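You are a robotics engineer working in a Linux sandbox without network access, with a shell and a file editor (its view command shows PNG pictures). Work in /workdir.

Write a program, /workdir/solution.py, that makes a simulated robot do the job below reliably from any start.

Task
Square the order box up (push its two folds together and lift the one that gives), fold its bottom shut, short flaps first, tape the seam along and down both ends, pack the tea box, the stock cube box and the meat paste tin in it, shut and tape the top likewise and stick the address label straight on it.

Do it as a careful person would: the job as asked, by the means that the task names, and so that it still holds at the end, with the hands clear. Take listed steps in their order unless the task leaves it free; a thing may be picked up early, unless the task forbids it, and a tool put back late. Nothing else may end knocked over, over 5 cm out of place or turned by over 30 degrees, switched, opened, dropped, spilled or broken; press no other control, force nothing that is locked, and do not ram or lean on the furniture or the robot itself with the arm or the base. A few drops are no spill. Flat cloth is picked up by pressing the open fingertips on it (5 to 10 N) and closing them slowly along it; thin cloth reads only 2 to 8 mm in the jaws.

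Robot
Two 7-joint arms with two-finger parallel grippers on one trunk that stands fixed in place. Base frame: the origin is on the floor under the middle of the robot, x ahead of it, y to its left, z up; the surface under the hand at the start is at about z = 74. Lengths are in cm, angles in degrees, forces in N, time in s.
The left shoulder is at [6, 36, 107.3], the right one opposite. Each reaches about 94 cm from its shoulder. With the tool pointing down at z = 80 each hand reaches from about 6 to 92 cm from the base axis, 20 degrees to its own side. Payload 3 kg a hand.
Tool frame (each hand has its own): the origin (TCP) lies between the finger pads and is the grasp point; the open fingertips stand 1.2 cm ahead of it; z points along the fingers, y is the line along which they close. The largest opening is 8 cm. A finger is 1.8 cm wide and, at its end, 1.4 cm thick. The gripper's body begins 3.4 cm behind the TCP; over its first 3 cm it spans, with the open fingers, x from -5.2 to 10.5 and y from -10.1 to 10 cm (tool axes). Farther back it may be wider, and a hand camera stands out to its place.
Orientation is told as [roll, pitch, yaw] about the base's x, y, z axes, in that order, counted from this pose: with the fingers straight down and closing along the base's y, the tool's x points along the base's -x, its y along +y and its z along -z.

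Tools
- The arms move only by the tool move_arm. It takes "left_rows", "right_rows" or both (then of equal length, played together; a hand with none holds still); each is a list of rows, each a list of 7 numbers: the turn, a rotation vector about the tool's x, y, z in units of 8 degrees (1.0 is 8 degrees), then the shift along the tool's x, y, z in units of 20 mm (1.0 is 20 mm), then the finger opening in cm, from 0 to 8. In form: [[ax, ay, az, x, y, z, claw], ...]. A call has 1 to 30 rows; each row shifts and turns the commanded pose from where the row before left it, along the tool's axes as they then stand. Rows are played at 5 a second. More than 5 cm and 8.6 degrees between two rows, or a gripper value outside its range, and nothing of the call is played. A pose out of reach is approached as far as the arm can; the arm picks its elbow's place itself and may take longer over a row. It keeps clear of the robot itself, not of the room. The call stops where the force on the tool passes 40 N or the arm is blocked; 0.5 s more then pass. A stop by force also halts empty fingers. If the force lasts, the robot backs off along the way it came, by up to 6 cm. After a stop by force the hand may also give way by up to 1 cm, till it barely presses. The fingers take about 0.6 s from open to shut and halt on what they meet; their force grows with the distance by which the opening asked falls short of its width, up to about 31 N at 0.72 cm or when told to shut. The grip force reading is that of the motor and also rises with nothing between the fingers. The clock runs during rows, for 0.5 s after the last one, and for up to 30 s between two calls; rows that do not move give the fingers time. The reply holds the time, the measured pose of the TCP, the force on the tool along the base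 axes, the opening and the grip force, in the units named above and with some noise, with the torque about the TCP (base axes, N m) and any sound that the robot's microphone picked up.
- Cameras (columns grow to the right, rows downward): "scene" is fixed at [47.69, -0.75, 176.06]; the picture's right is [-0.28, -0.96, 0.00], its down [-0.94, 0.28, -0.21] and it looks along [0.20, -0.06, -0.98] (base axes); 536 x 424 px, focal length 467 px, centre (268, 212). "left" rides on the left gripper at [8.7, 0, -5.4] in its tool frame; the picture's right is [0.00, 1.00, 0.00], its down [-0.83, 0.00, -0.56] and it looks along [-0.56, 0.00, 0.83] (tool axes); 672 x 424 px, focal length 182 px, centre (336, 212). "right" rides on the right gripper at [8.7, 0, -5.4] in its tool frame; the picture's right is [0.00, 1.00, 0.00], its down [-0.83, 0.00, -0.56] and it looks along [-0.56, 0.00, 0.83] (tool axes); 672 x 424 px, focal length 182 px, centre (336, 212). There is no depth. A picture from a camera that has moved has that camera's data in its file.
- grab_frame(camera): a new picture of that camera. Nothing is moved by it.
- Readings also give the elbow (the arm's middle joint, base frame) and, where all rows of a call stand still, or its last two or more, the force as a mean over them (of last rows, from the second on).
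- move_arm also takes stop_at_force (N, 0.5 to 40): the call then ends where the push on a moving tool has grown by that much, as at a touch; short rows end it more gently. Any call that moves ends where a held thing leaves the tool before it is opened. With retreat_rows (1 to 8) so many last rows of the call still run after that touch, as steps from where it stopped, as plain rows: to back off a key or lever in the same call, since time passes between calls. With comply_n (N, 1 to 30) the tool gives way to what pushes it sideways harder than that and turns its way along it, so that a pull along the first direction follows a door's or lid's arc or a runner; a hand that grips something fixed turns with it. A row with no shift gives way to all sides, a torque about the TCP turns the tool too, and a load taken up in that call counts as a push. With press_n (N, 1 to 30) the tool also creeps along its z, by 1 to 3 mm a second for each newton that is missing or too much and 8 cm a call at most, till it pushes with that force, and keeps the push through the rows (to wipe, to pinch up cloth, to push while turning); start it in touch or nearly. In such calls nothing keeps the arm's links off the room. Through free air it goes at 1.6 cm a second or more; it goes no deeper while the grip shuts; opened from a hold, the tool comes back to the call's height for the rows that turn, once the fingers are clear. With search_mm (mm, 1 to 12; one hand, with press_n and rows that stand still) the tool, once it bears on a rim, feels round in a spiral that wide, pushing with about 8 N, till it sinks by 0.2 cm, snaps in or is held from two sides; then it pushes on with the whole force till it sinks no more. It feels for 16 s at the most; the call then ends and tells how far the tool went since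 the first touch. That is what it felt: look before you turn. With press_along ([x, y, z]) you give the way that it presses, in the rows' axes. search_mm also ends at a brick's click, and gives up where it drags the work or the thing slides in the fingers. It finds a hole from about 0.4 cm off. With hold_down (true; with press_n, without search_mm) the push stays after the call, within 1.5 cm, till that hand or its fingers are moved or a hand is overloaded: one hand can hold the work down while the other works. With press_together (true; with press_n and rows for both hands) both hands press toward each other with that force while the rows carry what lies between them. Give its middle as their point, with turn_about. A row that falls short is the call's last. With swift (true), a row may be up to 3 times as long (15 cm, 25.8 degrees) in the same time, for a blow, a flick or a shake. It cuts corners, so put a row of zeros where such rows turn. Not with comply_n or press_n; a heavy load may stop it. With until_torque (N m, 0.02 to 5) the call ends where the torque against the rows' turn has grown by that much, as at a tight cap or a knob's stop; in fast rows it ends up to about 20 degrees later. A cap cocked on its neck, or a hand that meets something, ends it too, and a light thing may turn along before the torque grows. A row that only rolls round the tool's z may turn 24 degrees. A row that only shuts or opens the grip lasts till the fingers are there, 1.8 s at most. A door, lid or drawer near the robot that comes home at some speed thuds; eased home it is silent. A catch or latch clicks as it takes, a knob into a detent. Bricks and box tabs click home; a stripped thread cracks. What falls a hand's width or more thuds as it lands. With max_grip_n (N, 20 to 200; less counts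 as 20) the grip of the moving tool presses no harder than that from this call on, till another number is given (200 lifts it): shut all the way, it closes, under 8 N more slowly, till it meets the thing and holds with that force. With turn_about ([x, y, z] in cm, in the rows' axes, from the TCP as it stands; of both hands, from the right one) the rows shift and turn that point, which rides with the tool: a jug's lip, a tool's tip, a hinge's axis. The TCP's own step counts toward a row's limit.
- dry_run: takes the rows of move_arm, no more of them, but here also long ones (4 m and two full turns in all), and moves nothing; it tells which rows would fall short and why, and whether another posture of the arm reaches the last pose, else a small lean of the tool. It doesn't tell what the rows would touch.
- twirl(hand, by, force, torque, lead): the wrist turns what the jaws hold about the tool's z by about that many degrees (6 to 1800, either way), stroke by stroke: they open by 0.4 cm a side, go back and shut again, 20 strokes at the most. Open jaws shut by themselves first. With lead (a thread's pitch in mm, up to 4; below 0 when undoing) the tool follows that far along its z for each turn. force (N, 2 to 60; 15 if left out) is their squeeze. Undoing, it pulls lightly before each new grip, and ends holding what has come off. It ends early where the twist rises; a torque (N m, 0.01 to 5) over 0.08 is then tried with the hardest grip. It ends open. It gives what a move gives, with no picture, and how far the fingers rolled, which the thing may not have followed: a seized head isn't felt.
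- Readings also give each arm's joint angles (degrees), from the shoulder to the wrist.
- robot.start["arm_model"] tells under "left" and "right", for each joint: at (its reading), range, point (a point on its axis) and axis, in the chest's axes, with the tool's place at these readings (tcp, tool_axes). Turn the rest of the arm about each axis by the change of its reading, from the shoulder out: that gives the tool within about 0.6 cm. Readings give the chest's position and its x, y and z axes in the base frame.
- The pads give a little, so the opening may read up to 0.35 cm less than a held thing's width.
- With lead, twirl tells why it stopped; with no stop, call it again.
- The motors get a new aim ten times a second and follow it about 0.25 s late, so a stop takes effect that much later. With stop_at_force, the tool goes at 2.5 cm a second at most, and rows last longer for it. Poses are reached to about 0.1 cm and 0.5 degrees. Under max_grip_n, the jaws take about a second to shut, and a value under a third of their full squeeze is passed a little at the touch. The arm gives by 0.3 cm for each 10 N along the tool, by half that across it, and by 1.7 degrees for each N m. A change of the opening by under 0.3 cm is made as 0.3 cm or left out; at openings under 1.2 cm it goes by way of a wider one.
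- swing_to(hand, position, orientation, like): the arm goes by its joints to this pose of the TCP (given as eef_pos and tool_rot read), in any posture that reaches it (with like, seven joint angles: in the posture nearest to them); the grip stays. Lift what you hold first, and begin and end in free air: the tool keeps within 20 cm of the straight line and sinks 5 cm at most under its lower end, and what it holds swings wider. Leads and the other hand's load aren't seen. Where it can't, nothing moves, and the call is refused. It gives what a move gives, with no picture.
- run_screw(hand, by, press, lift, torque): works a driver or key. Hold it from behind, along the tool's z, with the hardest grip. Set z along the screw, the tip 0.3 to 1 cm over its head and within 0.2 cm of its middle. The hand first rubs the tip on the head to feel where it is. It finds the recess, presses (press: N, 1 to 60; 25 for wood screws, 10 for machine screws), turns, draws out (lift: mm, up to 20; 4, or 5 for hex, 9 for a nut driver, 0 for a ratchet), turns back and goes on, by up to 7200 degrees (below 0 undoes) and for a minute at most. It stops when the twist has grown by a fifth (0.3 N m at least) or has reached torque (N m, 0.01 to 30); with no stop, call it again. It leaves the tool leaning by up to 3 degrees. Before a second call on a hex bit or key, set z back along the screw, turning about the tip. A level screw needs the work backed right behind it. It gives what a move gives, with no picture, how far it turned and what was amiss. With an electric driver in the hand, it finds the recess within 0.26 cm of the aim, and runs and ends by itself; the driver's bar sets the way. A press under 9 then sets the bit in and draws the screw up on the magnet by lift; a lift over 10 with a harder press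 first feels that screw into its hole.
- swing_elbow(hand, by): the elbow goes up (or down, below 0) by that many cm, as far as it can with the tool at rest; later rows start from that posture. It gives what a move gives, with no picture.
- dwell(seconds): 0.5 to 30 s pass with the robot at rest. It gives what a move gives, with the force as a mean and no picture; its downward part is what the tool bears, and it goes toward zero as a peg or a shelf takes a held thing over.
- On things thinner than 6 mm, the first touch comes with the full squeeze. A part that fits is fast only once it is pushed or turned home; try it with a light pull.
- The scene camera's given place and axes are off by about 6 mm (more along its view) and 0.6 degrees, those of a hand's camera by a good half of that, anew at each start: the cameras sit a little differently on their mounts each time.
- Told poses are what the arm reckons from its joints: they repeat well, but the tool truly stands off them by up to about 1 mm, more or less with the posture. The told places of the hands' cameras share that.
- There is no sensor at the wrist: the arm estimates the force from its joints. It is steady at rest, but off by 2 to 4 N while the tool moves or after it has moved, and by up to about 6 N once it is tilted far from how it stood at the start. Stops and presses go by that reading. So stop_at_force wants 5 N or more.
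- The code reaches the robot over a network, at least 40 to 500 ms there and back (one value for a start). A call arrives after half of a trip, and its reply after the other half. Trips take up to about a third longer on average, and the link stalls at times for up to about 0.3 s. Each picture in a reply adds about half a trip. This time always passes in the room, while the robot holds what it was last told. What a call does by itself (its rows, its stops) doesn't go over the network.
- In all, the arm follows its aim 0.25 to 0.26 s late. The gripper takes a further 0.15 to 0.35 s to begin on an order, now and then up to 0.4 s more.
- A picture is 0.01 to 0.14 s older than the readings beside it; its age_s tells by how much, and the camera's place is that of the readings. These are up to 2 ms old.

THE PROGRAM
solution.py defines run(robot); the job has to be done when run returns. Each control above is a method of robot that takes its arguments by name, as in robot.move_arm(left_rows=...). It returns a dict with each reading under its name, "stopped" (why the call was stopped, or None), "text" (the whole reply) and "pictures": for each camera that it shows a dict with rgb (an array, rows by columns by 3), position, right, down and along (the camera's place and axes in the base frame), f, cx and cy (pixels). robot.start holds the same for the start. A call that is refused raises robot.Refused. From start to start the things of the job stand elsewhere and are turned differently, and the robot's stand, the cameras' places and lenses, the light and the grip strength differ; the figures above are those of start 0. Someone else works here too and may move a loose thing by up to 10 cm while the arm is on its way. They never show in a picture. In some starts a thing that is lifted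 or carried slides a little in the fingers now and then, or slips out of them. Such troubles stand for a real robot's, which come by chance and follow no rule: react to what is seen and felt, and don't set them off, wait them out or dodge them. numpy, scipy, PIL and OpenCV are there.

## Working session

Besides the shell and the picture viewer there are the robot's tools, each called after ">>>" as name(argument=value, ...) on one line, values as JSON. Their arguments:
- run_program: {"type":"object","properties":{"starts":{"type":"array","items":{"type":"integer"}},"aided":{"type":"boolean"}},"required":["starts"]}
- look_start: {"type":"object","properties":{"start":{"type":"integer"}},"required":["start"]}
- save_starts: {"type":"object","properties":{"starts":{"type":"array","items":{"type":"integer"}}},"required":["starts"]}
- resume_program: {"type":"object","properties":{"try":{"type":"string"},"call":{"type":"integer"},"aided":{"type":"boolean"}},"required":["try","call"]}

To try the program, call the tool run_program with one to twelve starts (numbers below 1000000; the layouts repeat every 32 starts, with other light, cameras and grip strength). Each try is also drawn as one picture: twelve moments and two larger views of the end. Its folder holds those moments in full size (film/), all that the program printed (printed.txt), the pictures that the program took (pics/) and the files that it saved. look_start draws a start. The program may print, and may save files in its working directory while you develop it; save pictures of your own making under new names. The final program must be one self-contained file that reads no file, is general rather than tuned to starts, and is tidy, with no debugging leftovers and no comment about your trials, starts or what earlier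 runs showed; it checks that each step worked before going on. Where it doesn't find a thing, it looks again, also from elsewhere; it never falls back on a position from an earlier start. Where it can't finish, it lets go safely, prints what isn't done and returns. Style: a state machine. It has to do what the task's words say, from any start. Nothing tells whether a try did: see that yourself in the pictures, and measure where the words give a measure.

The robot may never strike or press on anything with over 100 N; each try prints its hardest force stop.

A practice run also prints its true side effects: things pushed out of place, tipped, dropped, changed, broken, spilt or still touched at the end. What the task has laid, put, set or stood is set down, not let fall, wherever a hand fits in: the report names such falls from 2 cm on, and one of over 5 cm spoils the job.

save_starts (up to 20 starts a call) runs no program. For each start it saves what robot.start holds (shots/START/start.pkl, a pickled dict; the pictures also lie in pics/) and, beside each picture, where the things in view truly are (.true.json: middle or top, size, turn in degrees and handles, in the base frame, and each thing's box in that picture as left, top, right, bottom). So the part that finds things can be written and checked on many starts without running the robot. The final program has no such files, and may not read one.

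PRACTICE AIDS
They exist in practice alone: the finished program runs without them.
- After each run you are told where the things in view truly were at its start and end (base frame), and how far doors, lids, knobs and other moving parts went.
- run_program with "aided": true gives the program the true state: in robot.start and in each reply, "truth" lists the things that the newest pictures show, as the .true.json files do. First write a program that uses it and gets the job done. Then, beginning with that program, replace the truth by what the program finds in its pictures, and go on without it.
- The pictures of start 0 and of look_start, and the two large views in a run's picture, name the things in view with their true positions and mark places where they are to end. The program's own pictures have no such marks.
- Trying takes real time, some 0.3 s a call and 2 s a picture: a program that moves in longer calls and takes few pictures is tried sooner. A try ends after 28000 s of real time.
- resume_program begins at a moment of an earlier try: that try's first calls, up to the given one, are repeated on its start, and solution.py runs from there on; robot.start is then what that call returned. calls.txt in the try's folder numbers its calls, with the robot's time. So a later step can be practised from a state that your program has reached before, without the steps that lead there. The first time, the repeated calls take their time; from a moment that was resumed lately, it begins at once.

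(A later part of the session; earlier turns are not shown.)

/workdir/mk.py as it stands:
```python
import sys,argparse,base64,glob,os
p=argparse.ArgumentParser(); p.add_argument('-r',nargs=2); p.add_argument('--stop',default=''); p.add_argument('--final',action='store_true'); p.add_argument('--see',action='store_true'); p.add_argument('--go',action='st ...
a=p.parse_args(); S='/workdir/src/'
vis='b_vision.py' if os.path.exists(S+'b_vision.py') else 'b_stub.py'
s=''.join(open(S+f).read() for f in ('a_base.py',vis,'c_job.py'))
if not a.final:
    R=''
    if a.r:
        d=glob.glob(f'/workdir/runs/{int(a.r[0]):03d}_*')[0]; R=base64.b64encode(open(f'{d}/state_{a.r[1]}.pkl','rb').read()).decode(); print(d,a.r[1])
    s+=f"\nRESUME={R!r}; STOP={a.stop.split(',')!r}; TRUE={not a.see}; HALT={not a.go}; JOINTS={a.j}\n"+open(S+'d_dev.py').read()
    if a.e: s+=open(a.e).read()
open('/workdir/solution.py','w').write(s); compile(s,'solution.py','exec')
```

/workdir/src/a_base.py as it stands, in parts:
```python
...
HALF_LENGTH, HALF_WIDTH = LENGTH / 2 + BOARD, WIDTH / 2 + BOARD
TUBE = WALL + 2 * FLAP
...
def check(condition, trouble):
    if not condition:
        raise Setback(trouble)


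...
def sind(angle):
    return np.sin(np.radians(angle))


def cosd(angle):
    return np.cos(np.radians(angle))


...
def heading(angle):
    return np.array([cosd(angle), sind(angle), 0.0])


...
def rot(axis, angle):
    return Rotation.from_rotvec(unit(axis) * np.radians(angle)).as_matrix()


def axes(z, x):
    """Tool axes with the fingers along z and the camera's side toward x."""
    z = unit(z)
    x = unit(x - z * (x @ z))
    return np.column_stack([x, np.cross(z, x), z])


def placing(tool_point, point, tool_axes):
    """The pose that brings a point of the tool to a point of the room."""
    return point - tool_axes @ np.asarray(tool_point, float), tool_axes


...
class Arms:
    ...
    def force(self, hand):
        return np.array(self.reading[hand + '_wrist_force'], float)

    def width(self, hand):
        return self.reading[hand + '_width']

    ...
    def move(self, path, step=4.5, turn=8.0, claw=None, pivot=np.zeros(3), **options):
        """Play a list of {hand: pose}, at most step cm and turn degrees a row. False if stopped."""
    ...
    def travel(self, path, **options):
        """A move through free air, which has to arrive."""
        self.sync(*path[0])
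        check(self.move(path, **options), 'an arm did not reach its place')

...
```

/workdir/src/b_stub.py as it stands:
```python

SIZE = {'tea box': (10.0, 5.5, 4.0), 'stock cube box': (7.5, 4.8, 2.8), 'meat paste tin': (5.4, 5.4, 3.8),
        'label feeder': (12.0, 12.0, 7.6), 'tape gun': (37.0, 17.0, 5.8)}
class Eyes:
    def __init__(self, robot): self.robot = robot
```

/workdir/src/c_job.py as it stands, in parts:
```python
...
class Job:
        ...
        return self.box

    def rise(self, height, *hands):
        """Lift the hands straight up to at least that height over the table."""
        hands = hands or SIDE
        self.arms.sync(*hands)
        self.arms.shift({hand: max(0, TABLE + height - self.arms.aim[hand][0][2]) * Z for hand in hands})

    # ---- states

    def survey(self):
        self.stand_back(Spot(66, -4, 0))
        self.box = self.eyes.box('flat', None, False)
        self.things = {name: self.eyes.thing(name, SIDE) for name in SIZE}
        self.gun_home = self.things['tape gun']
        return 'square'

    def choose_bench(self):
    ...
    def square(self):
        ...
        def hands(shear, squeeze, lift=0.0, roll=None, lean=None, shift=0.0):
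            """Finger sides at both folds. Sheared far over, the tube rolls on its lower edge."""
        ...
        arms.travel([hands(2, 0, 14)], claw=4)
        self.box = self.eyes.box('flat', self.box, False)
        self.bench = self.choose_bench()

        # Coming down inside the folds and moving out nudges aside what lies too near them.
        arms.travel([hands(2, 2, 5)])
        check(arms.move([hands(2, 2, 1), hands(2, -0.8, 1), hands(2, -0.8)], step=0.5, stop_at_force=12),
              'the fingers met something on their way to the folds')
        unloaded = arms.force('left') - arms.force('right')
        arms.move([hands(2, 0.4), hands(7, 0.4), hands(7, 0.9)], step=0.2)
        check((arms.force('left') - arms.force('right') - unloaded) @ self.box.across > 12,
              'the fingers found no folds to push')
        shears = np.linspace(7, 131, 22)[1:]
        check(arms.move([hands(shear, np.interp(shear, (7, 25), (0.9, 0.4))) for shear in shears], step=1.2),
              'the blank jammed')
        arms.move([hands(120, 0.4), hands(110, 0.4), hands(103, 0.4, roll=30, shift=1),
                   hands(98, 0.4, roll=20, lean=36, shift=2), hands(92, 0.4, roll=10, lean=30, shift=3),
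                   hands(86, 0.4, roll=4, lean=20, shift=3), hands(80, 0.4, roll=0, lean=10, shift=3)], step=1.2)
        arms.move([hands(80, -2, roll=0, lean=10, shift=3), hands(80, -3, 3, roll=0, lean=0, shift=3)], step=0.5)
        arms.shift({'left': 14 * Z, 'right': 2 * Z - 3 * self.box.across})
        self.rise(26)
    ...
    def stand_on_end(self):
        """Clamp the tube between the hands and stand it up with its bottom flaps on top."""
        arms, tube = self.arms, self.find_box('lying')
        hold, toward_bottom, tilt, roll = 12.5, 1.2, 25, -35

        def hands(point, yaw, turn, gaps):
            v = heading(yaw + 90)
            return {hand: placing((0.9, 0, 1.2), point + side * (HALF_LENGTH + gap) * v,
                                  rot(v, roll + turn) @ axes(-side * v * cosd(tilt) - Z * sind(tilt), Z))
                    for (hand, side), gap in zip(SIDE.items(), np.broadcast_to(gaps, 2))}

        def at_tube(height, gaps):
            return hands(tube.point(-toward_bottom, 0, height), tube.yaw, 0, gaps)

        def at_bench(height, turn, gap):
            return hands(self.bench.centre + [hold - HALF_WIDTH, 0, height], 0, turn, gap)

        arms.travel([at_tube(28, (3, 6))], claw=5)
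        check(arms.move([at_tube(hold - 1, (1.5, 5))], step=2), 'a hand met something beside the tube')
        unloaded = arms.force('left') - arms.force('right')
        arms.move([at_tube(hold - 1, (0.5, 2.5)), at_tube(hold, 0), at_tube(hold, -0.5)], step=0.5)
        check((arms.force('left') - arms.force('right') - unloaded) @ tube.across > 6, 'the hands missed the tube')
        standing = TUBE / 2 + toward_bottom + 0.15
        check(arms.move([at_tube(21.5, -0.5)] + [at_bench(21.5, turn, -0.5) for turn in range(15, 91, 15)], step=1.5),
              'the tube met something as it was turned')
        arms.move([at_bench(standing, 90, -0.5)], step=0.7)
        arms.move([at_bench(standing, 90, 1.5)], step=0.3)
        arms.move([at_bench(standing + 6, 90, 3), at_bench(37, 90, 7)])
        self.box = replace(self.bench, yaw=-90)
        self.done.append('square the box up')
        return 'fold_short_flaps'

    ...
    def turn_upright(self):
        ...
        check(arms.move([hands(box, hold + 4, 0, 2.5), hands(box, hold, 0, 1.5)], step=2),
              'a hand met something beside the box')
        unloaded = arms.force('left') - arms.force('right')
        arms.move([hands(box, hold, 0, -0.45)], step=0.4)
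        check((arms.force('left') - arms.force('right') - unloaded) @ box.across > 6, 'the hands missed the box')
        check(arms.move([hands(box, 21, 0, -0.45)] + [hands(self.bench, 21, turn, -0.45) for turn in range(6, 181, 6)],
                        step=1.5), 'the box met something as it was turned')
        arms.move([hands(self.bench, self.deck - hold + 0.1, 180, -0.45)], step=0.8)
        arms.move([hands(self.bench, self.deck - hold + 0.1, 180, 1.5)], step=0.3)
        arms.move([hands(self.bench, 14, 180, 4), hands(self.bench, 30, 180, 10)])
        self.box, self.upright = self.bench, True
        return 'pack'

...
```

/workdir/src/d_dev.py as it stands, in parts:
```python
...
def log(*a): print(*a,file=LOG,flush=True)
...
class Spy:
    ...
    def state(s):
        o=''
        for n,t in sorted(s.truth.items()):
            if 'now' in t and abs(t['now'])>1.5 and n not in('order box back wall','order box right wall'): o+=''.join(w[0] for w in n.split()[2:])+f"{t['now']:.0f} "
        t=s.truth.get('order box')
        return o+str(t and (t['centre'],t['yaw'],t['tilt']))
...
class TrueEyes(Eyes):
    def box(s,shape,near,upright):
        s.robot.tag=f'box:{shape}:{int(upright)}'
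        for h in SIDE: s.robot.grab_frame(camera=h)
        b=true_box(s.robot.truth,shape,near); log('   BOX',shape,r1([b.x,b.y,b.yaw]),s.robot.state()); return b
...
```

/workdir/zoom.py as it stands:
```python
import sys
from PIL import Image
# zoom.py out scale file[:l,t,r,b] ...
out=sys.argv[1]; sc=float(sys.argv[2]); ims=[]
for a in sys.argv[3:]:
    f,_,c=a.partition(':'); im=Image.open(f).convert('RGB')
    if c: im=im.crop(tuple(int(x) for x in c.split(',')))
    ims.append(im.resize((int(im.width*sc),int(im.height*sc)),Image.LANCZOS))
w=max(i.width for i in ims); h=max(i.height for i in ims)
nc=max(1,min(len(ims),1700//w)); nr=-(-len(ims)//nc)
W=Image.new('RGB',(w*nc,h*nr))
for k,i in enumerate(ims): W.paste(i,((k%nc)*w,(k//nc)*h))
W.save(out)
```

>>> run_program(starts=[2], aided=true)

```text
start 2: the program ran to its end; ended at 95 s after 41 calls; force stops 0; side effects: none; picture: runs/032_start2/film.png
truly, at the start (base frame, cm): order box middle [66.0, 3.9, 74.2], turned -78.0 degrees; tea box middle [62.3, 26.2, 76.0], turned -25.0 degrees; order box inside top [61.6, 3.0, 82.8], turned -78.0 degrees; stock cube box middle [71.2, -34.9, 75.4], turned -179.0 degrees; meat paste tin middle [55.9, -30.9, 75.9], turned -151.0 degrees; address label middle [80.3, 27.4, 81.5], turned -104.0 degrees; order box left wall middle [65.3, 7.3, 74.9], turned to 2.0 degrees (shut 90.0, open 0.0); order box left bottom flap middle [56.5, 5.5, 74.9], turned to 0.0 degrees (shut 90.0, open 0.0); order box left top flap middle [74.1, 9.1, 74.9], turned to 0.0 degrees (shut 90.0, open 0.0); order box back bottom flap middle [60.2, -14.7, 75.2], turned to 0.0 degrees (shut 90.0, open 0.0); order box right bottom flap middle [61.3, -18.0, 74.5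], turned to -0.0 degrees (shut 90.0, open 0.0); label feeder middle [82.8, 26.7, 77.7], turned -104.0 degrees; order box back wall middle [69.4, -12.8, 75.2], turned to 178.0 degrees (shut 90.0, open 0.0); order box front bottom flap middle [56.8, 2.0, 74.2], turned to 0.0 degrees (shut 90.0, open 0.0); order box right wall middle [70.1, -16.2, 74.5], turned to 2.0 degrees (shut 90.0, open 0.0); order box front top flap middle [75.2, 5.7, 74.2], turned to 0.0 degrees (shut 90.0, open 0.0)
truly, at the end (base frame, cm): order box middle [62.0, -2.4, 74.2], turned -83.0 degrees; tea box middle [62.3, 26.2, 76.0], turned -25.0 degrees; order box inside top [57.6, -2.9, 82.8], turned -83.0 degrees; stock cube box middle [71.2, -34.9, 75.4], turned -179.0 degrees; meat paste tin middle [55.9, -30.9, 75.9], turned -151.0 degrees; address label middle [80.3, 27.4, 81.5], turned -104.0 degrees; order box back bottom flap middle [54.5, -18.9, 81.6], turned to 1.1 degrees (shut 90.0, open 0.0); order box back wall middle [63.8, -17.8, 81.6], turned to 155.4 degrees (shut 90.0, open 0.0); order box left bottom flap middle [52.6, 0.8, 78.1], turned to -0.0 degrees (shut 90.0, open 0.0); order box right bottom flap middle [55.4, -23.1, 77.7], turned to -0.0 degrees (shut 90.0, open 0.0); order box left wall middle [61.5, 1.9, 78.1], turned to 24.6 degrees (shut 90.0, open 0.0); order box right wall middle [64.4, -22.1, 77.7], turned to 24.6 degrees (shut 90.0, open 0.0); order box front bottom flap middle [52.7, -3.5, 74.2], turned to 0.7 degrees (shut 90.0, open 0.0); order box back top flap middle [73.2, -16.6, 81.6], turned to 0.7 degrees (shut 90.0, open 0.0); order box left top flap middle [70.4, 3.0, 78.1], turned to 0.0 degrees (shut 90.0, open 0.0); order box right top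 flap middle [73.3, -21.0, 77.7], turned to -0.0 degrees (shut 90.0, open 0.0)
truly, parts that move: order box left wall turns from 90 (shut) to 0 (open) degrees: 2 at the start, 2 to 133.2 on the way, 24.6 at the end; order box left bottom flap turns from 90 (shut) to 0 (open) degrees: 0 at the start, 0 to 0 on the way, -0 at the end; order box left top flap turns from 90 (shut) to 0 (open) degrees: 0 at the start, 0 to 0 on the way, 0 at the end; order box back bottom flap turns from 90 (shut) to 0 (open) degrees: 0 at the start, 0 to 1.9 on the way, 1.1 at the end; order box right bottom flap turns from 90 (shut) to 0 (open) degrees: -0 at the start, -0 to -0 on the way, -0 at the end; order box back wall turns from 90 (shut) to 0 (open) degrees: 178 at the start, 46.8 to 178 on the way, 155.4 at the end; order box front bottom flap turns from 90 (shut) to 0 (open) degrees: 0 at the start, 0 to 0.7 on the way, 0.7 at the end; order box right wall turns from 90 (shut) to 0 (open) degrees: 2 at the start, 2 to 133.2 on the way, 24.6 at the end
SETBACK turn_lengthwise the jaws missed the flap
```

```bash
cd /workdir; cat runs/032*/log.txt | cut -c1-260
```

```text
== survey call 0 t0
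1 t2 l[53.2,18.1,39.0] F[1,0,0] w8.00 q[13,-19,9,136,-6,44,26] r[53.2,-25.9,38.9] F[0,-2,1] w8.00 q[8,-23,4,140,-4,44,15]  
   BOX flat [67.8,-4.4,12.0] lw2 ([66.0, 3.9, 74.2], -78.0, 0)
   THING tea box [62.3, 26.2, 76.0] -25.0 0
   THING stock cube box [71.2, -34.9, 75.4] -179.0 0
   THING meat paste tin [55.9, -30.9, 75.9] -151.0 0
   THING label feeder [82.8, 26.7, 77.7] -104.0 0
   THING tape gun [0, 0, 0] 16 0
== square call 3 t2
4 t6 l[63.2,16.4,15.6] F[1,0,1] w4.02 q[14,23,6,115,-3,42,-57] r[72.2,-25.4,16.1] F[0,-1,0] w4.02 q[8,32,1,99,0,49,-93]  
   BOX flat [67.8,-4.4,12.0] lw2 ([66.0, 3.9, 74.2], -78.0, 0)
7 t8 l[63.7,14.7,6.5] F[0,0,-1] w4.02 q[16,34,5,112,-5,33,-54] r[71.8,-23.4,7.0] F[-1,-1,0] w4.02 q[10,41,1,99,-2,40,-90]  
8 t12 l[63.2,17.4,1.5] F[1,0,2] w4.02 q[14,39,4,114,-6,27,-56] r[72.4,-26.2,2.0] F[0,0,2] w4.02 q[8,47,0,96,0,36,-93]  
9 t16 l[63.5,16.4,1.5] F[-2,17,3] w4.02 q[15,40,4,112,-7,28,-55] r[72.2,-25.3,3.5] F[5,-17,1] w4.02 q[10,45,0,97,-1,37,-92]  
10 t22 l[64.8,9.9,16.4] F[-1,5,5] w4.02 q[2,26,21,115,17,30,-72] r[70.6,-18.2,16.5] F[3,-6,3] w4.02 q[14,32,2,99,-2,49,-85]  
11 t24 l[65.5,6.0,17.7] F[0,6,4] w4.02 q[-17,34,44,115,44,21,-100] r[69.7,-14.0,18.4] F[3,-4,4] w4.02 q[16,31,3,97,-2,52,-81]  
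12 t29 l[65.0,8.9,1.4] F[2,3,2] w4.02 q[20,44,4,106,14,24,-67] r[71.3,-21.2,18.4] F[4,-2,8] w3.98 q[12,30,0,98,-1,51,-89]  
13 t32 l[64.0,13.1,4.5] F[0,0,1] w4.02 q[28,38,-6,110,7,32,-61] r[72.0,-24.4,21.1] F[1,-2,-2] w4.02 q[10,28,0,98,0,54,-92]  
14 t34 l[64.0,13.0,18.4] F[1,1,2] w4.02 q[28,23,-7,110,3,47,-58] r[72.6,-27.5,23.1] F[0,-2,-2] w4.02 q[8,27,0,96,0,57,-95]  
15 t35 l[64.1,13.1,26.0] F[1,-1,0] w4.02 q[28,17,-7,107,2,56,-58] r[72.6,-27.5,25.9] F[2,-1,0] w4.02 q[8,25,0,95,0,60,-95]  
== stand_on_end call 15 t35
16 t38 l[55.8,12.7,39.0] F[0,1,0] w8.00 q[31,-10,-3,127,-13,46,35] r[55.8,-31.3,39.0] F[1,-1,1] w8.00 q[4,-20,2,138,-2,42,7]  
   BOX lying [69.0,-10.6,12.0] lw64 ([68.2, -6.8, 74.2], -78.0, 0)
19 t43 l[64.5,5.5,27.8] F[1,0,0] w4.99 q[32,14,-11,121,113,44,8] r[72.1,-30.3,27.7] F[3,2,0] w4.99 q[-7,32,-5,95,71,86,15]  
20 t45 l[64.8,4.0,11.3] F[0,1,0] w4.99 q[29,35,-8,115,126,52,-9] r[71.9,-29.4,11.2] F[4,1,3] w4.99 q[-6,48,-4,92,74,81,3]  
21 t48 l[65.3,2.3,12.3] F[-1,5,0] w4.99 q[30,34,-8,114,126,50,-8] r[70.8,-24.2,12.2] F[5,-5,3] w4.99 q[-3,44,-2,97,77,77,3]  
22 t53 l[65.4,6.9,21.4] F[1,-1,0] w4.99 q[18,41,-12,92,77,94,103] r[65.4,-19.8,21.2] F[5,1,2] w4.99 q[0,40,-4,92,65,99,100]  
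23 t56 l[65.5,6.8,14.8] F[0,0,1] w4.99 q[17,48,-10,89,78,92,99] r[65.3,-19.8,14.6] F[2,2,3] w4.99 q[0,47,-4,90,65,97,96]  
24 t58 l[65.5,8.9,14.8] F[1,0,1] w4.99 q[17,48,-12,89,78,94,98] r[65.4,-21.8,14.7] F[2,3,1] w4.99 q[0,47,-6,90,65,99,95]  
25 t60 l[65.6,14.3,36.8] F[1,0,0] w4.99 q[14,28,-16,91,73,104,113] r[65.5,-27.2,36.7] F[3,3,2] w4.99 q[-6,30,-7,87,64,112,111]  
== fold_short_flaps call 25 t60
26 t66 l[49.0,15.7,39.1] F[1,0,0] w8.00 q[34,-24,-6,140,-16,47,37] r[49.0,-28.6,38.9] F[2,-2,0] w8.00 q[12,-32,-2,147,-6,45,15]  
   BOX open [63.0,-10.1,-83.1] lw25 ([62.0, -2.4, 74.2], -83.0, 0)
29 t68 l[61.3,8.2,32.6] F[-1,0,1] w8.00 q[36,18,-6,94,-10,78,12] r[65.7,-28.3,32.8] F[0,-1,1] w8.00 q[14,10,-3,106,-16,66,-17]  
30 t71 l[61.2,8.3,27.6] F[0,0,1] w8.00 q[36,20,-6,99,-11,71,13] r[65.7,-28.3,27.8] F[0,-2,0] w8.00 q[14,13,-3,110,-17,59,-15]  
31 t76 l[62.2,1.2,17.7] F[1,-1,2] w8.00 q[33,29,-2,101,1,50,11] r[65.0,-21.2,17.8] F[1,0,2] w8.00 q[12,21,2,114,-1,45,-20]  
32 t79 l[61.9,3.8,16.0] F[0,0,0] w8.00 q[32,28,-2,106,1,46,9] r[65.3,-23.8,16.1] F[2,1,0] w8.00 q[10,22,1,115,-1,43,-22]  
33 t81 l[61.9,3.7,15.9] F[0,0,0] w8.00 q[32,28,-2,105,1,46,9] r[65.3,-23.8,16.1] F[2,1,0] w8.00 q[10,22,1,115,-1,43,-22]  
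34 t84 l[61.9,2.9,21.2] F[1,-1,1] w8.00 q[32,24,-2,103,0,53,10] r[65.0,-22.8,21.3] F[1,-1,1] w8.00 q[11,17,2,114,-1,49,-21]  
35 t85 l[61.9,3.0,32.8] F[1,0,-1] w8.00 q[32,18,-1,95,0,67,10] r[65.0,-22.9,32.9] F[1,1,1] w8.00 q[11,10,2,106,-1,64,-22]  
== turn_lengthwise call 35 t85
36 t88 l[50.1,11.8,39.0] F[-1,1,1] w8.00 q[34,-18,-2,135,-15,47,40] r[50.1,-32.1,38.9] F[1,-1,1] w8.00 q[4,-31,1,147,-2,44,6]  
   BOX short flaps shut [63.0,-10.1,-83.1] lw25 ([62.0, -2.4, 74.2], -83.0, 0)
39 t92 r[54.3,-11.3,33.0] F[1,-2,0] w4.99 q[27,-1,0,120,0,61,-70]  
40 t94 r[54.3,-11.3,25.1] F[2,-1,0] w4.99 q[27,4,0,126,0,50,-70]  
41 t95 r[54.3,-11.3,25.0] F[2,-1,1] w0.00 q[27,4,0,126,0,50,-70]  
SETBACK the jaws missed the flap
END lw25 ([62.0, -2.4, 74.2], -83.0, 0)
```

```bash
cd /workdir; ls runs/032*/film; python zoom.py v/a.png 0.8 runs/032*/film/0[4-9]*; grep -h -A0 "clamp\|touch\|lift\|beside\|turned\|stood" runs/019*/printed.txt
```

```text
00_0s.png
01_6s.png
02_22s.png
03_29s.png
04_34s.png
05_43s.png
06_56s.png
07_66s.png
08_71s.png
09_79s.png
10_92s.png
11_95s.png
   beside t38 F [1 1 1] [4 1 3]     lw65  ([68.3, -6.8, 74.2], -78.0, 0)
--
   touch t41 F [-1  6  0] [ 6 -4  5]     lw83  ([68.8, -9.1, 74.2], -77.0, 0)
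   clamp t42 F [-3 12  1] [ 6 -9  6]     lw88  ([69.1, -10.0, 74.2], -77.0, 0)
   lift t44 F [ 0  8 -2] [ 6 -6 -1]     lw90  ([69.2, -10.4, 83.5], -78.0, 1)
   turned t49 F [2 9 0] [ 6 -8  2]     lw90  ([58.7, -10.3, 94.0], -91.0, 91)
--
   stood t51 F [2 9 0] [ 4 -8  6]     lw91  ([58.7, -10.4, 87.7], -91.0, 90)
```

View /workdir/v/a.png

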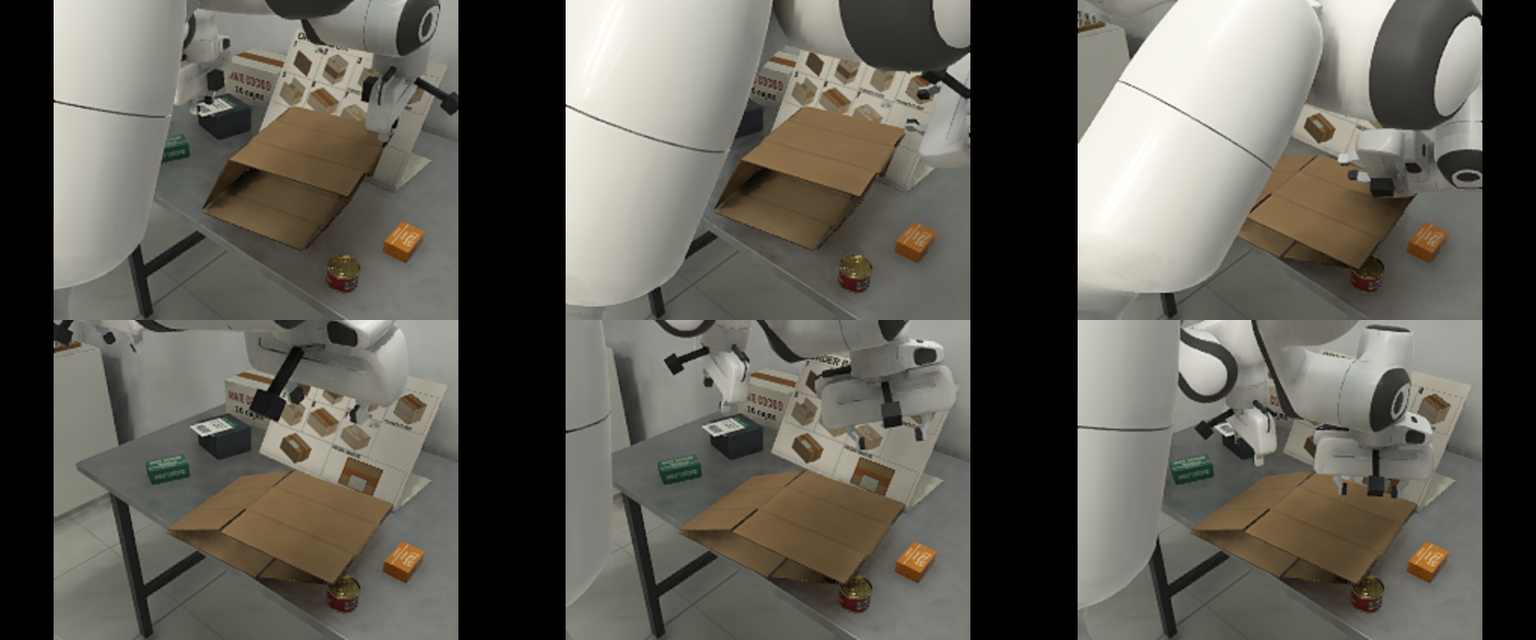

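```bash
cd /workdir; python - <<'E'
s=open('src/c_job.py').read()
old=s[s.index("        unloaded = arms.force('left') - arms.force('right')\n        arms.move([at_tube(hold - 1, (0.5"):s.index("        self.box = replace(self.bench, yaw=-90)")]
new='''        unloaded = arms.squeeze(tube.across)
        arms.move([at_tube(hold - 1, (0.5, 2.5)), at_tube(hold, 0)], step=0.5)
        gap = self.clamp(lambda gap: at_tube(hold, gap), tube.across, unloaded, -0.5)
        gap = self.clamp(lambda gap: at_tube(hold + 1.5, gap), tube.across, unloaded, gap)
        standing = TUBE / 2 + toward_bottom + 0.15
        check(arms.move([at_tube(21.5, gap)] + [at_bench(21.5, turn, gap) for turn in range(15, 91, 15)], step=1.5),
              'the tube met something as it was turned')
        arms.move([at_bench(standing, 90, gap)], step=0.7)
        arms.move([at_bench(standing, 90, 1.5)], step=0.3)
        arms.move([at_bench(standing + 6, 90, 3), at_bench(37, 60, 8)])
'''
s=s.replace(old,new)
s=s.replace('''    # ---- states
''','''    def clamp(self, hands, across, unloaded, gap):
        """Close both hands on the box until they hold it. Returns their gap to its walls."""
        while True:
            self.arms.move([hands(gap)], step=0.4)
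            missing = 11 - (self.arms.squeeze(across) - unloaded)
            if missing < 1.5:
                return gap
            gap -= min(missing / 35, 0.3)
            check(gap > -1.4, 'the hands found no box between them')

    # ---- states
''')
s=s.replace('''        unloaded = arms.force('left') - arms.force('right')
        arms.move([hands(2, 0.4), hands(7, 0.4), hands(7, 0.9)], step=0.2)
        check((arms.force('left') - arms.force('right') - unloaded) @ self.box.across > 12,
              'the fingers found no folds to push')
''','''        unloaded = arms.squeeze(self.box.across)
        arms.move([hands(2, 0.4), hands(7, 0.4), hands(7, 0.9)], step=0.2)
        check(arms.squeeze(self.box.across) - unloaded > 6, 'the fingers found no folds to push')
''')
old=s[s.index("        unloaded = arms.force('left') - arms.force('right')\n        arms.move([hands(box, hold, 0, -0.45)]"):s.index("        arms.move([hands(self.bench, self.deck - hold + 0.1, 180, 1.5)]")]
new='''        gap = self.clamp(lambda gap: hands(box, hold, 0, gap), box.across, arms.squeeze(box.across), -0.4)
        check(arms.move([hands(box, 21, 0, gap)] + [hands(self.bench, 21, turn, gap) for turn in range(6, 181, 6)],
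                        step=1.5), 'the box met something as it was turned')
        arms.move([hands(self.bench, self.deck - hold + 0.1, 180, gap)], step=0.8)
'''
s=s.replace(old,new)
open('src/c_job.py','w').write(s)
s=open('src/a_base.py').read()
s=s.replace('''    def width(self, hand):''','''    def squeeze(self, leftward):
        """How hard the two hands push toward each other."""
        return (self.force('left') - self.force('right')) @ leftward / 2

    def width(self, hand):''')
open('src/a_base.py','w').write(s)
E
python mk.py -r 32 15
```

```text
/workdir/runs/032_start2 15
```

>>> resume_program(try="runs/032_start2", call=15, aided=true)

```text
start 2: the program ran to its end; ended at 101 s after 34 calls; force stops 0; side effects: none; picture: runs/033_start2/film.png
truly, at the start (base frame, cm): order box middle [66.0, 3.9, 74.2], turned -78.0 degrees; tea box middle [62.3, 26.2, 76.0], turned -25.0 degrees; order box inside top [61.6, 3.0, 82.8], turned -78.0 degrees; stock cube box middle [71.2, -34.9, 75.4], turned -179.0 degrees; meat paste tin middle [55.9, -30.9, 75.9], turned -151.0 degrees; address label middle [80.3, 27.4, 81.5], turned -104.0 degrees; order box left wall middle [65.3, 7.3, 74.9], turned to 2.0 degrees (shut 90.0, open 0.0); order box left bottom flap middle [56.5, 5.5, 74.9], turned to 0.0 degrees (shut 90.0, open 0.0); order box left top flap middle [74.1, 9.1, 74.9], turned to 0.0 degrees (shut 90.0, open 0.0); order box back bottom flap middle [60.2, -14.7, 75.2], turned to 0.0 degrees (shut 90.0, open 0.0); order box right bottom flap middle [61.3, -18.0, 74.5], turned to -0.0 degrees (shut 90.0, open 0.0); label feeder middle [82.8, 26.7, 77.7], turned -104.0 degrees; order box back wall middle [69.4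, -12.8, 75.2], turned to 178.0 degrees (shut 90.0, open 0.0); order box front bottom flap middle [56.8, 2.0, 74.2], turned to 0.0 degrees (shut 90.0, open 0.0); order box right wall middle [70.1, -16.2, 74.5], turned to 2.0 degrees (shut 90.0, open 0.0); order box front top flap middle [75.2, 5.7, 74.2], turned to 0.0 degrees (shut 90.0, open 0.0)
truly, at the end (base frame, cm): order box middle [61.6, 2.8, 74.2], turned -78.0 degrees; tea box middle [62.3, 26.2, 76.0], turned -25.0 degrees; order box inside top [57.2, 1.8, 82.8], turned -78.0 degrees; stock cube box middle [71.2, -34.9, 75.4], turned -179.0 degrees; meat paste tin middle [55.9, -30.9, 75.9], turned -151.0 degrees; address label middle [80.3, 27.4, 81.5], turned -104.0 degrees; order box back bottom flap middle [55.5, -13.7, 82.8], turned to 1.4 degrees (shut 90.0, open 0.0); order box back wall middle [64.7, -11.7, 82.9], turned to 150.5 degrees (shut 90.0, open 0.0); order box left bottom flap middle [51.8, 5.5, 78.7], turned to 0.0 degrees (shut 90.0, open 0.0); order box right bottom flap middle [56.9, -18.2, 78.4], turned to -0.0 degrees (shut 90.0, open 0.0); order box left wall middle [60.6, 7.4, 78.7], turned to 29.5 degrees (shut 90.0, open 0.0); order box back top flap middle [73.9, -9.7, 82.9], turned to 0.1 degrees (shut 90.0, open 0.0); order box right wall middle [65.7, -16.3, 78.4], turned to 29.5 degrees (shut 90.0, open 0.0); order box front bottom flap middle [52.4, 0.8, 74.2], turned to 0.0 degrees (shut 90.0, open 0.0); order box left top flap middle [69.4, 9.3, 78.7], turned to 0.0 degrees (shut 90.0, open 0.0); order box right top flap middle [74.5, -14.3, 78.4], turned to -0.0 degrees (shut 90.0, open 0.0)
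truly, parts that move: order box left wall turns from 90 (shut) to 0 (open) degrees: 2 at the start, 2 to 133.2 on the way, 29.5 at the end; order box left bottom flap turns from 90 (shut) to 0 (open) degrees: 0 at the start, 0 to 0 on the way, 0 at the end; order box left top flap turns from 90 (shut) to 0 (open) degrees: 0 at the start, 0 to 0 on the way, 0 at the end; order box back bottom flap turns from 90 (shut) to 0 (open) degrees: 0 at the start, 0 to 2.5 on the way, 1.4 at the end; order box right bottom flap turns from 90 (shut) to 0 (open) degrees: -0 at the start, -0 to -0 on the way, -0 at the end; order box back wall turns from 90 (shut) to 0 (open) degrees: 178 at the start, 46.8 to 178 on the way, 150.5 at the end; order box front bottom flap turns from 90 (shut) to 0 (open) degrees: 0 at the start, 0 to 0.1 on the way, 0 at the end; order box right wall turns from 90 (shut) to 0 (open) degrees: 2 at the start, 2 to 133.2 on the way, 29.5 at the end
SETBACK turn_lengthwise the jaws missed the flap
```

```bash
cd /workdir; cat runs/033*/log.txt | cut -c1-260
```

```text
== stand_on_end call 15 t35
16 t39 l[55.8,12.7,39.1] F[0,0,0] w8.00 r[55.8,-31.3,39.0] F[2,-1,1] w8.00  
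   BOX lying [69.0,-10.6,12.0] lw64 ([68.2, -6.8, 74.2], -78.0, 0)
19 t43 l[64.6,5.6,27.7] F[1,0,0] w4.99 r[72.1,-30.2,27.7] F[5,0,2] w4.99  
20 t46 l[64.8,4.1,11.2] F[0,0,0] w4.99 r[71.8,-29.2,11.2] F[4,2,3] w4.99  
21 t48 l[65.1,2.8,12.1] F[0,3,-1] w4.99 r[70.8,-24.4,12.2] F[5,-3,2] w4.99  
22 t49 l[65.2,2.5,12.2] F[-1,6,0] w4.99 r[70.8,-24.1,12.3] F[5,-5,2] w4.99  
23 t50 l[65.2,2.5,12.2] F[-2,7,0] w4.99 r[70.7,-24.1,12.3] F[5,-7,2] w4.99  
24 t51 l[65.2,2.4,12.2] F[-2,9,1] w4.99 r[70.7,-24.1,12.3] F[5,-8,2] w4.99  
25 t52 l[65.2,2.4,12.2] F[-2,9,1] w4.99 r[70.7,-24.1,12.3] F[5,-9,2] w4.99  
26 t53 l[65.3,2.1,13.7] F[-1,4,0] w4.99 r[70.7,-23.8,13.8] F[5,-5,-1] w4.99  
27 t54 l[65.3,2.0,13.7] F[-2,6,0] w4.99 r[70.7,-23.8,13.8] F[6,-7,1] w4.99  
28 t55 l[65.2,2.0,13.7] F[-2,7,0] w4.99 r[70.7,-23.8,13.8] F[6,-7,1] w4.99  
29 t56 l[65.3,2.0,13.7] F[-3,8,1] w4.99 r[70.7,-23.8,13.8] F[6,-9,1] w4.99  
30 t60 l[65.3,6.3,21.2] F[1,1,0] w4.99 r[65.3,-19.1,21.2] F[4,2,3] w4.99  
31 t63 l[65.4,6.4,14.6] F[1,-1,1] w4.99 r[65.3,-19.1,14.7] F[3,3,3] w4.99  
32 t65 l[65.4,8.9,14.6] F[2,-1,1] w4.99 r[65.3,-21.7,14.7] F[4,3,1] w4.99  
33 t67 l[65.6,15.5,36.6] F[1,0,0] w4.99 r[65.6,-28.2,36.8] F[3,2,1] w4.99  
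== fold_short_flaps call 33 t67
34 t71 l[48.9,15.5,39.1] F[0,1,0] w8.00 r[49.0,-28.4,39.0] F[0,-2,0] w8.00  
   BOX open [63.2,-4.4,-77.9] lw30 ([61.6, 2.8, 74.2], -78.0, 0)
37 t74 l[59.8,13.8,32.6] F[0,-1,2] w8.00 r[67.5,-22.4,32.7] F[1,-2,0] w8.00  
38 t77 l[59.9,13.7,27.7] F[0,-1,3] w8.00 r[67.6,-22.4,27.8] F[-1,-2,1] w8.00  
39 t82 l[61.4,6.8,17.7] F[0,0,1] w8.00 r[66.2,-15.4,17.7] F[0,1,3] w8.00  
40 t85 l[61.0,9.2,15.9] F[1,0,1] w8.00 r[66.8,-17.9,15.9] F[2,1,2] w8.00  
41 t88 l[61.0,9.3,15.9] F[1,-1,1] w8.00 r[66.8,-17.9,15.9] F[2,1,2] w8.00  
42 t90 l[61.0,8.4,21.3] F[0,-1,0] w8.00 r[66.5,-17.1,21.3] F[0,1,1] w8.00  
43 t92 l[61.0,8.4,32.9] F[0,-1,-1] w8.00 r[66.4,-17.1,32.9] F[1,-1,0] w8.00  
== turn_lengthwise call 43 t92
44 t94 l[50.1,17.6,39.0] F[0,0,-1] w8.00 r[50.2,-26.4,39.0] F[2,-2,0] w8.00  
   BOX short flaps shut [63.2,-4.4,-77.9] lw30 ([61.6, 2.8, 74.2], -78.0, 0)
47 t98 r[54.6,-6.3,33.0] F[0,-1,2] w4.99  
48 t100 r[54.6,-6.4,24.9] F[1,-4,2] w4.99  
49 t101 r[54.6,-6.3,25.0] F[1,-3,2] w0.00  
SETBACK the jaws missed the flap
END lw30 ([61.6, 2.8, 74.2], -78.0, 0)
```

```bash
cd /workdir; cat > e.py <<'E'
def experiment(job,spy):
    A=job.arms; mv=A.move; k=[0]
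    def move(path,**kw):
        if len(path)>3:
            for p in path:
                r=mv([p],**kw); spy.grab_frame(camera='left'); log('      ',spy.state())
            raise SystemExit
        r=mv(path,**kw); spy.grab_frame(camera='left'); log('      ',spy.state()); return r
    A.move=move
    job.stand_on_end()
E
python mk.py -r 32 15 -e e.py
```

```text
/workdir/runs/032_start2 15
```

>>> resume_program(try="runs/032_start2", call=15, aided=true)

```text
start 2: the program ran to its end; ended at 67 s after 40 calls; force stops 0; side effects: none; picture: runs/034_start2/film.png
truly, at the start (base frame, cm): order box middle [66.0, 3.9, 74.2], turned -78.0 degrees; tea box middle [62.3, 26.2, 76.0], turned -25.0 degrees; order box inside top [61.6, 3.0, 82.8], turned -78.0 degrees; stock cube box middle [71.2, -34.9, 75.4], turned -179.0 degrees; meat paste tin middle [55.9, -30.9, 75.9], turned -151.0 degrees; address label middle [80.3, 27.4, 81.5], turned -104.0 degrees; order box left wall middle [65.3, 7.3, 74.9], turned to 2.0 degrees (shut 90.0, open 0.0); order box left bottom flap middle [56.5, 5.5, 74.9], turned to 0.0 degrees (shut 90.0, open 0.0); order box left top flap middle [74.1, 9.1, 74.9], turned to 0.0 degrees (shut 90.0, open 0.0); order box back bottom flap middle [60.2, -14.7, 75.2], turned to 0.0 degrees (shut 90.0, open 0.0); order box right bottom flap middle [61.3, -18.0, 74.5], turned to -0.0 degrees (shut 90.0, open 0.0); label feeder middle [82.8, 26.7, 77.7], turned -104.0 degrees; order box back wall middle [69.4, -12.8, 75.2], turned to 178.0 degrees (shut 90.0, open 0.0); order box front bottom flap middle [56.8, 2.0, 74.2], turned to 0.0 degrees (shut 90.0, open 0.0); order box right wall middle [70.1, -16.2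, 74.5], turned to 2.0 degrees (shut 90.0, open 0.0); order box front top flap middle [75.2, 5.7, 74.2], turned to 0.0 degrees (shut 90.0, open 0.0)
truly, at the end (base frame, cm): order box middle [63.8, -1.2, 74.2], turned -80.0 degrees; tea box middle [62.3, 26.2, 76.0], turned -25.0 degrees; stock cube box middle [71.2, -34.9, 75.4], turned -179.0 degrees; meat paste tin middle [55.9, -30.9, 75.9], turned -151.0 degrees; address label middle [80.3, 27.4, 81.5], turned -104.0 degrees; order box back wall middle [65.8, -12.3, 87.3], turned to 131.7 degrees (shut 90.0, open 0.0); order box back bottom flap middle [56.6, -14.0, 87.1], turned to 1.6 degrees (shut 90.0, open 0.0); order box left wall middle [62.6, 5.2, 80.8], turned to 48.3 degrees (shut 90.0, open 0.0); order box right wall middle [67.0, -18.7, 80.6], turned to 48.3 degrees (shut 90.0, open 0.0); order box back top flap middle [75.0, -10.6, 87.2], turned to 0.1 degrees (shut 90.0, open 0.0); order box left top flap middle [71.4, 6.8, 80.8], turned to -0.0 degrees (shut 90.0, open 0.0); order box right bottom flap middle [58.1, -20.3, 80.6], turned to -0.0 degrees (shut 90.0, open 0.0); order box left bottom flap middle [53.7, 3.6, 80.8], turned to -0.0 degrees (shut 90.0, open 0.0); order box front top flap middle [73.0, 0.5, 74.2], turned to 0.1 degrees (shut 90.0, open 0.0); order box front bottom flap middle [54.5, -2.9, 74.2], turned to 0.0 degrees (shut 90.0, open 0.0); label feeder middle [82.8, 26.7, 77.7], turned -104.0 degrees
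truly, parts that move: order box left wall turns from 90 (shut) to 0 (open) degrees: 2 at the start, 2 to 76.5 on the way, 48.3 at the end; order box left bottom flap turns from 90 (shut) to 0 (open) degrees: 0 at the start, 0 to 0 on the way, -0 at the end; order box left top flap turns from 90 (shut) to 0 (open) degrees: 0 at the start, 0 to 0 on the way, -0 at the end; order box back bottom flap turns from 90 (shut) to 0 (open) degrees: 0 at the start, 0 to 2.6 on the way, 1.6 at the end; order box right bottom flap turns from 90 (shut) to 0 (open) degrees: -0 at the start, -0 to -0 on the way, -0 at the end; order box back wall turns from 90 (shut) to 0 (open) degrees: 178 at the start, 103.5 to 178 on the way, 131.7 at the end; order box front bottom flap turns from 90 (shut) to 0 (open) degrees: 0 at the start, 0 to 0.1 on the way, 0 at the end; order box right wall turns from 90 (shut) to 0 (open) degrees: 2 at the start, 2 to 76.5 on the way, 48.3 at the end
```

```bash
cd /workdir; cat runs/034*/log.txt | cut -c1-160 | tail -n +8; ls runs/034*/pics | grep png | tr '\n' ' '
```

```text
24 t49 l[65.1,2.8,12.2] F[0,3,-1] w4.99 r[70.8,-24.4,12.2] F[6,-3,2] w4.99  
       lw76 ([67.4, -8.5, 74.6], -70.0, 2)
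26 t50 l[65.2,2.4,12.2] F[-1,6,0] w4.99 r[70.8,-24.1,12.2] F[6,-6,2] w4.99  
       lw69 ([67.6, -8.4, 75.8], -69.0, 8)
28 t51 l[65.3,2.4,12.2] F[-1,8,1] w4.99 r[70.7,-24.1,12.3] F[7,-7,2] w4.99  
       bbf2 lw69 ([67.6, -8.4, 75.8], -69.0, 8)
30 t52 l[65.3,2.4,12.2] F[-2,9,1] w4.99 r[70.7,-24.1,12.3] F[7,-8,3] w4.99  
       bbf2 lw69 ([67.6, -8.4, 75.8], -69.0, 8)
32 t54 l[65.3,2.1,13.7] F[0,4,0] w4.99 r[70.7,-23.8,13.8] F[7,-4,0] w4.99  
       bbf2 lw65 ([67.5, -8.2, 76.6], -69.0, 11)
34 t54 l[65.3,2.1,13.7] F[-1,5,0] w4.99 r[70.7,-23.8,13.8] F[8,-6,1] w4.99  
       bbf2 lw65 ([67.5, -8.2, 76.6], -69.0, 12)
36 t56 l[65.4,2.1,13.7] F[-1,6,1] w4.99 r[70.7,-23.8,13.8] F[8,-8,2] w4.99  
       bbf2 lw65 ([67.5, -8.2, 76.6], -69.0, 12)
38 t56 l[65.3,2.1,13.8] F[-2,7,1] w4.99 r[70.7,-23.8,13.8] F[8,-8,2] w4.99  
       bbf2 lw65 ([67.5, -8.2, 76.6], -69.0, 12)
40 t57 l[65.4,2.1,13.7] F[-2,8,2] w4.99 r[70.7,-23.8,13.8] F[8,-9,2] w4.99  
       bbf3 lw64 ([67.5, -8.2, 76.7], -69.0, 12)
42 t59 l[65.4,1.6,21.1] F[1,1,0] w4.99 r[70.6,-23.2,21.2] F[3,2,1] w4.99  
       bbf2 lw67 ([65.5, -5.4, 74.2], -76.0, 0)
44 t61 l[65.7,6.2,21.2] F[0,-1,0] w4.99 r[65.7,-19.2,21.1] F[5,2,1] w4.99  
       bbf2 lw64 ([65.5, -5.4, 74.2], -76.0, 0)
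46 t62 l[65.7,6.3,21.1] F[1,-1,0] w4.99 r[65.6,-19.1,21.1] F[5,2,2] w4.99  
       bbf2 lw64 ([65.5, -5.4, 74.2], -76.0, 0)
48 t63 l[65.6,6.2,21.1] F[2,0,1] w4.99 r[65.5,-19.1,21.2] F[5,2,2] w4.99  
       bbf2 lw64 ([65.5, -5.4, 74.2], -76.0, 0)
50 t64 l[65.5,6.3,21.1] F[2,0,1] w4.99 r[65.5,-19.0,21.2] F[2,2,0] w4.99  
       bbf2 lw64 ([65.5, -5.4, 74.2], -76.0, 0)
52 t66 l[65.5,6.2,21.1] F[2,0,0] w4.99 r[65.4,-19.1,21.2] F[3,1,3] w4.99  
       bbf2 lw59 ([64.9, -4.2, 74.2], -76.0, 0)
54 t67 l[65.4,6.3,21.3] F[2,0,0] w4.99 r[65.4,-19.0,21.3] F[3,2,2] w4.99  
       bbf2 lw48 ([63.8, -1.2, 74.2], -80.0, 0)
END bbf2 lw48 ([63.8, -1.2, 74.2], -80.0, 0)
025_left.png 026_left.png 027_right.png 029_left.png 032_left.png 034_left.png 036_left.png 039_left.png 041_left.png 043_left.png 045_left.png 047_left.png 050_left.png 052_left.png 054_left.png 056_left.png 059_left.png 061_left.png 063_left.png 065_left.png 067_left.png 
```

```bash
cd /workdir; python - <<'E'
s=open('src/c_job.py').read()
old=s[s.index("        hold, toward_bottom, tilt, roll = 12.5"):s.index("        def at_tube(")]
new='''        hold, toward_bottom = 13.4, 1.5

        def hands(point, yaw, turn, gaps):
            """The two pairs of fingertips stand crosswise, so only a square tube fits between them."""
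            v = heading(yaw + 90)
            left, right = np.broadcast_to(gaps, 2) + HALF_LENGTH
            return {'left': placing((0, 0, 1.2), point + left * v, rot(v, turn - 90) @ axes(-v, Z)),
                    'right': placing((0.9, 0, 1.2), point - right * v,
                                     rot(v, turn - 25) @ axes(v * cosd(25) - Z * sind(25), Z))}

'''
s=s.replace(old,new)
s=s.replace("arms.travel([at_tube(28, (3, 6))], claw=5)","arms.travel([at_tube(31, (3, 6))], claw=3)")
s=s.replace("at_tube(hold - 1, (0.5, 2.5)), at_tube(hold, 0)]","at_tube(hold - 1, (-0.5, 2.8)), at_tube(hold, 0)]")
s=s.replace("at_tube(21.5, gap)] + [at_bench(21.5,","at_tube(22, gap)] + [at_bench(22,")
open('src/c_job.py','w').write(s)
E
python mk.py -r 32 15 -e e.py
```

```text
/workdir/runs/032_start2 15
```

>>> resume_program(try="runs/032_start2", call=15, aided=true)

```text
start 2: the program ran to its end; ended at 54 s after 20 calls; force stops 0; side effects: order box right is still touched; order box left is still touched; order box right bottom is still touched; picture: runs/035_start2/film.png
truly, at the start (base frame, cm): order box middle [66.0, 3.9, 74.2], turned -78.0 degrees; tea box middle [62.3, 26.2, 76.0], turned -25.0 degrees; order box inside top [61.6, 3.0, 82.8], turned -78.0 degrees; stock cube box middle [71.2, -34.9, 75.4], turned -179.0 degrees; meat paste tin middle [55.9, -30.9, 75.9], turned -151.0 degrees; address label middle [80.3, 27.4, 81.5], turned -104.0 degrees; order box left wall middle [65.3, 7.3, 74.9], turned to 2.0 degrees (shut 90.0, open 0.0); order box left bottom flap middle [56.5, 5.5, 74.9], turned to 0.0 degrees (shut 90.0, open 0.0); order box left top flap middle [74.1, 9.1, 74.9], turned to 0.0 degrees (shut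 90.0, open 0.0); order box back bottom flap middle [60.2, -14.7, 75.2], turned to 0.0 degrees (shut 90.0, open 0.0); order box right bottom flap middle [61.3, -18.0, 74.5], turned to -0.0 degrees (shut 90.0, open 0.0); label feeder middle [82.8, 26.7, 77.7], turned -104.0 degrees; order box back wall middle [69.4, -12.8, 75.2], turned to 178.0 degrees (shut 90.0, open 0.0); order box front bottom flap middle [56.8, 2.0, 74.2], turned to 0.0 degrees (shut 90.0, open 0.0); order box right wall middle [70.1, -16.2, 74.5], turned to 2.0 degrees (shut 90.0, open 0.0); order box front top flap middle [75.2, 5.7, 74.2], turned to 0.0 degrees (shut 90.0, open 0.0)
truly, at the end (base frame, cm): order box middle [69.2, -9.3, 78.7], turned -74.0 degrees; order box inside top [64.2, -7.3, 86.9], turned -74.0 degrees; stock cube box middle [71.2, -34.9, 75.4], turned -179.0 degrees; meat paste tin middle [55.9, -30.9, 75.9], turned -151.0 degrees; order box left wall middle [66.7, 0.3, 82.9], turned to 58.1 degrees (shut 90.0, open 0.0); order box right wall middle [72.8, -21.5, 91.7], turned to 58.1 degrees (shut 90.0, open 0.0); order box right bottom flap middle [64.1, -23.9, 91.8], turned to 0.1 degrees (shut 90.0, open 0.0); order box left bottom flap middle [58.0, -2.0, 83.0], turned to 0.0 degrees (shut 90.0, open 0.0); order box left top flap middle [75.3, 2.7, 82.7], turned to 0.0 degrees (shut 90.0, open 0.0); order box right top flap middle [81.4, -19.1, 91.5], turned to -0.0 degrees (shut 90.0, open 0.0); order box back wall middle [70.2, -11.9, 95.8], turned to 121.9 degrees (shut 90.0, open 0.0); order box back bottom flap middle [61.2, -14.4, 96.0], turned to 0.0 degrees (shut 90.0, open 0.0); order box front bottom flap middle [60.1, -11.7, 78.9], turned to 0.1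 degrees (shut 90.0, open 0.0); order box front top flap middle [78.2, -6.8, 78.6], turned to 0.0 degrees (shut 90.0, open 0.0); order box back top flap middle [79.3, -9.5, 95.7], turned to 0.0 degrees (shut 90.0, open 0.0); order box leaflet middle [96.0, -4.7, 87.3], turned -92.0 degrees
truly, parts that move: order box left wall turns from 90 (shut) to 0 (open) degrees: 2 at the start, 2 to 80.4 on the way, 58.1 at the end; order box left bottom flap turns from 90 (shut) to 0 (open) degrees: 0 at the start, 0 to 0 on the way, 0 at the end; order box left top flap turns from 90 (shut) to 0 (open) degrees: 0 at the start, 0 to 0 on the way, 0 at the end; order box back bottom flap turns from 90 (shut) to 0 (open) degrees: 0 at the start, 0 to 0 on the way, 0 at the end; order box right bottom flap turns from 90 (shut) to 0 (open) degrees: -0 at the start, -0 to 0.1 on the way, 0.1 at the end; order box back wall turns from 90 (shut) to 0 (open) degrees: 178 at the start, 99.6 to 178 on the way, 121.9 at the end; order box front bottom flap turns from 90 (shut) to 0 (open) degrees: 0 at the start, 0 to 0.1 on the way, 0.1 at the end; order box right wall turns from 90 (shut) to 0 (open) degrees: 2 at the start, 2 to 80.4 on the way, 58.1 at the end
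Traceback (most recent call last):
  File "solution.py", line 836, in run
    if 'experiment' in globals(): experiment(job,spy)
                                  ~~~~~~~~~~^^^^^^^^^
  File "solution.py", line 850, in experiment
    job.stand_on_end()
    ~~~~~~~~~~~~~~~~^^
  File "solution.py", line 437, in stand_on_end
    gap = self.clamp(lambda gap: at_tube(hold, gap), tube.across, unloaded, -0.5)
  File "solution.py", line 345, in clamp
    check(gap > -1.4, 'the hands found no box between them')
    ~~~~~^^^^^^^^^^^^^^^^^^^^^^^^^^^^^^^^^^^^^^^^^^^^^^^^^^^
  File "solution.py", line 39, in check
    raise Setback(trouble)
<run_path>.Setback: the hands found no box between them
```

```bash
cd /workdir; cat runs/035*/log.txt | cut -c1-160 | tail -n +4
```

```text
20 t43 l[64.1,5.3,31.0] F[1,0,0] w2.96 r[71.8,-30.3,30.6] F[5,1,2] w2.96  
       lw64 ([68.2, -6.8, 74.2], -78.0, 0)
22 t46 l[64.4,3.8,12.3] F[0,0,0] w2.96 r[71.4,-29.4,11.9] F[4,1,2] w2.96  
       lw64 ([68.2, -6.8, 74.2], -78.0, 0)
24 t49 l[64.6,2.4,13.3] F[1,3,-2] w2.96 r[70.4,-24.6,13.0] F[5,-3,2] w2.96  
       lw80 ([69.1, -9.4, 74.9], -76.0, 3)
26 t50 l[64.8,1.8,13.3] F[1,3,-1] w2.96 r[70.3,-24.0,13.0] F[5,-2,2] w2.96  
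       lw67 ([69.2, -9.1, 77.1], -75.0, 14)
28 t51 l[64.8,1.6,13.3] F[1,3,-1] w2.96 r[70.3,-23.8,13.0] F[5,-2,2] w2.96  
       lw64 ([69.2, -9.1, 77.5], -74.0, 16)
30 t52 l[64.9,1.4,13.3] F[1,4,-1] w2.96 r[70.2,-23.6,13.0] F[6,-3,2] w2.96  
       lw62 ([69.2, -9.2, 78.0], -74.0, 18)
32 t53 l[64.9,1.2,13.4] F[1,3,-1] w2.96 r[70.2,-23.4,13.0] F[6,-2,1] w2.96  
       lw60 ([69.1, -9.2, 78.4], -75.0, 20)
34 t54 l[65.0,1.0,13.4] F[1,3,-2] w2.96 r[70.2,-23.2,13.0] F[5,-2,1] w2.96  
       lw58 ([69.2, -9.3, 78.7], -74.0, 22)
END lw58 ([69.2, -9.3, 78.7], -74.0, 22)
```

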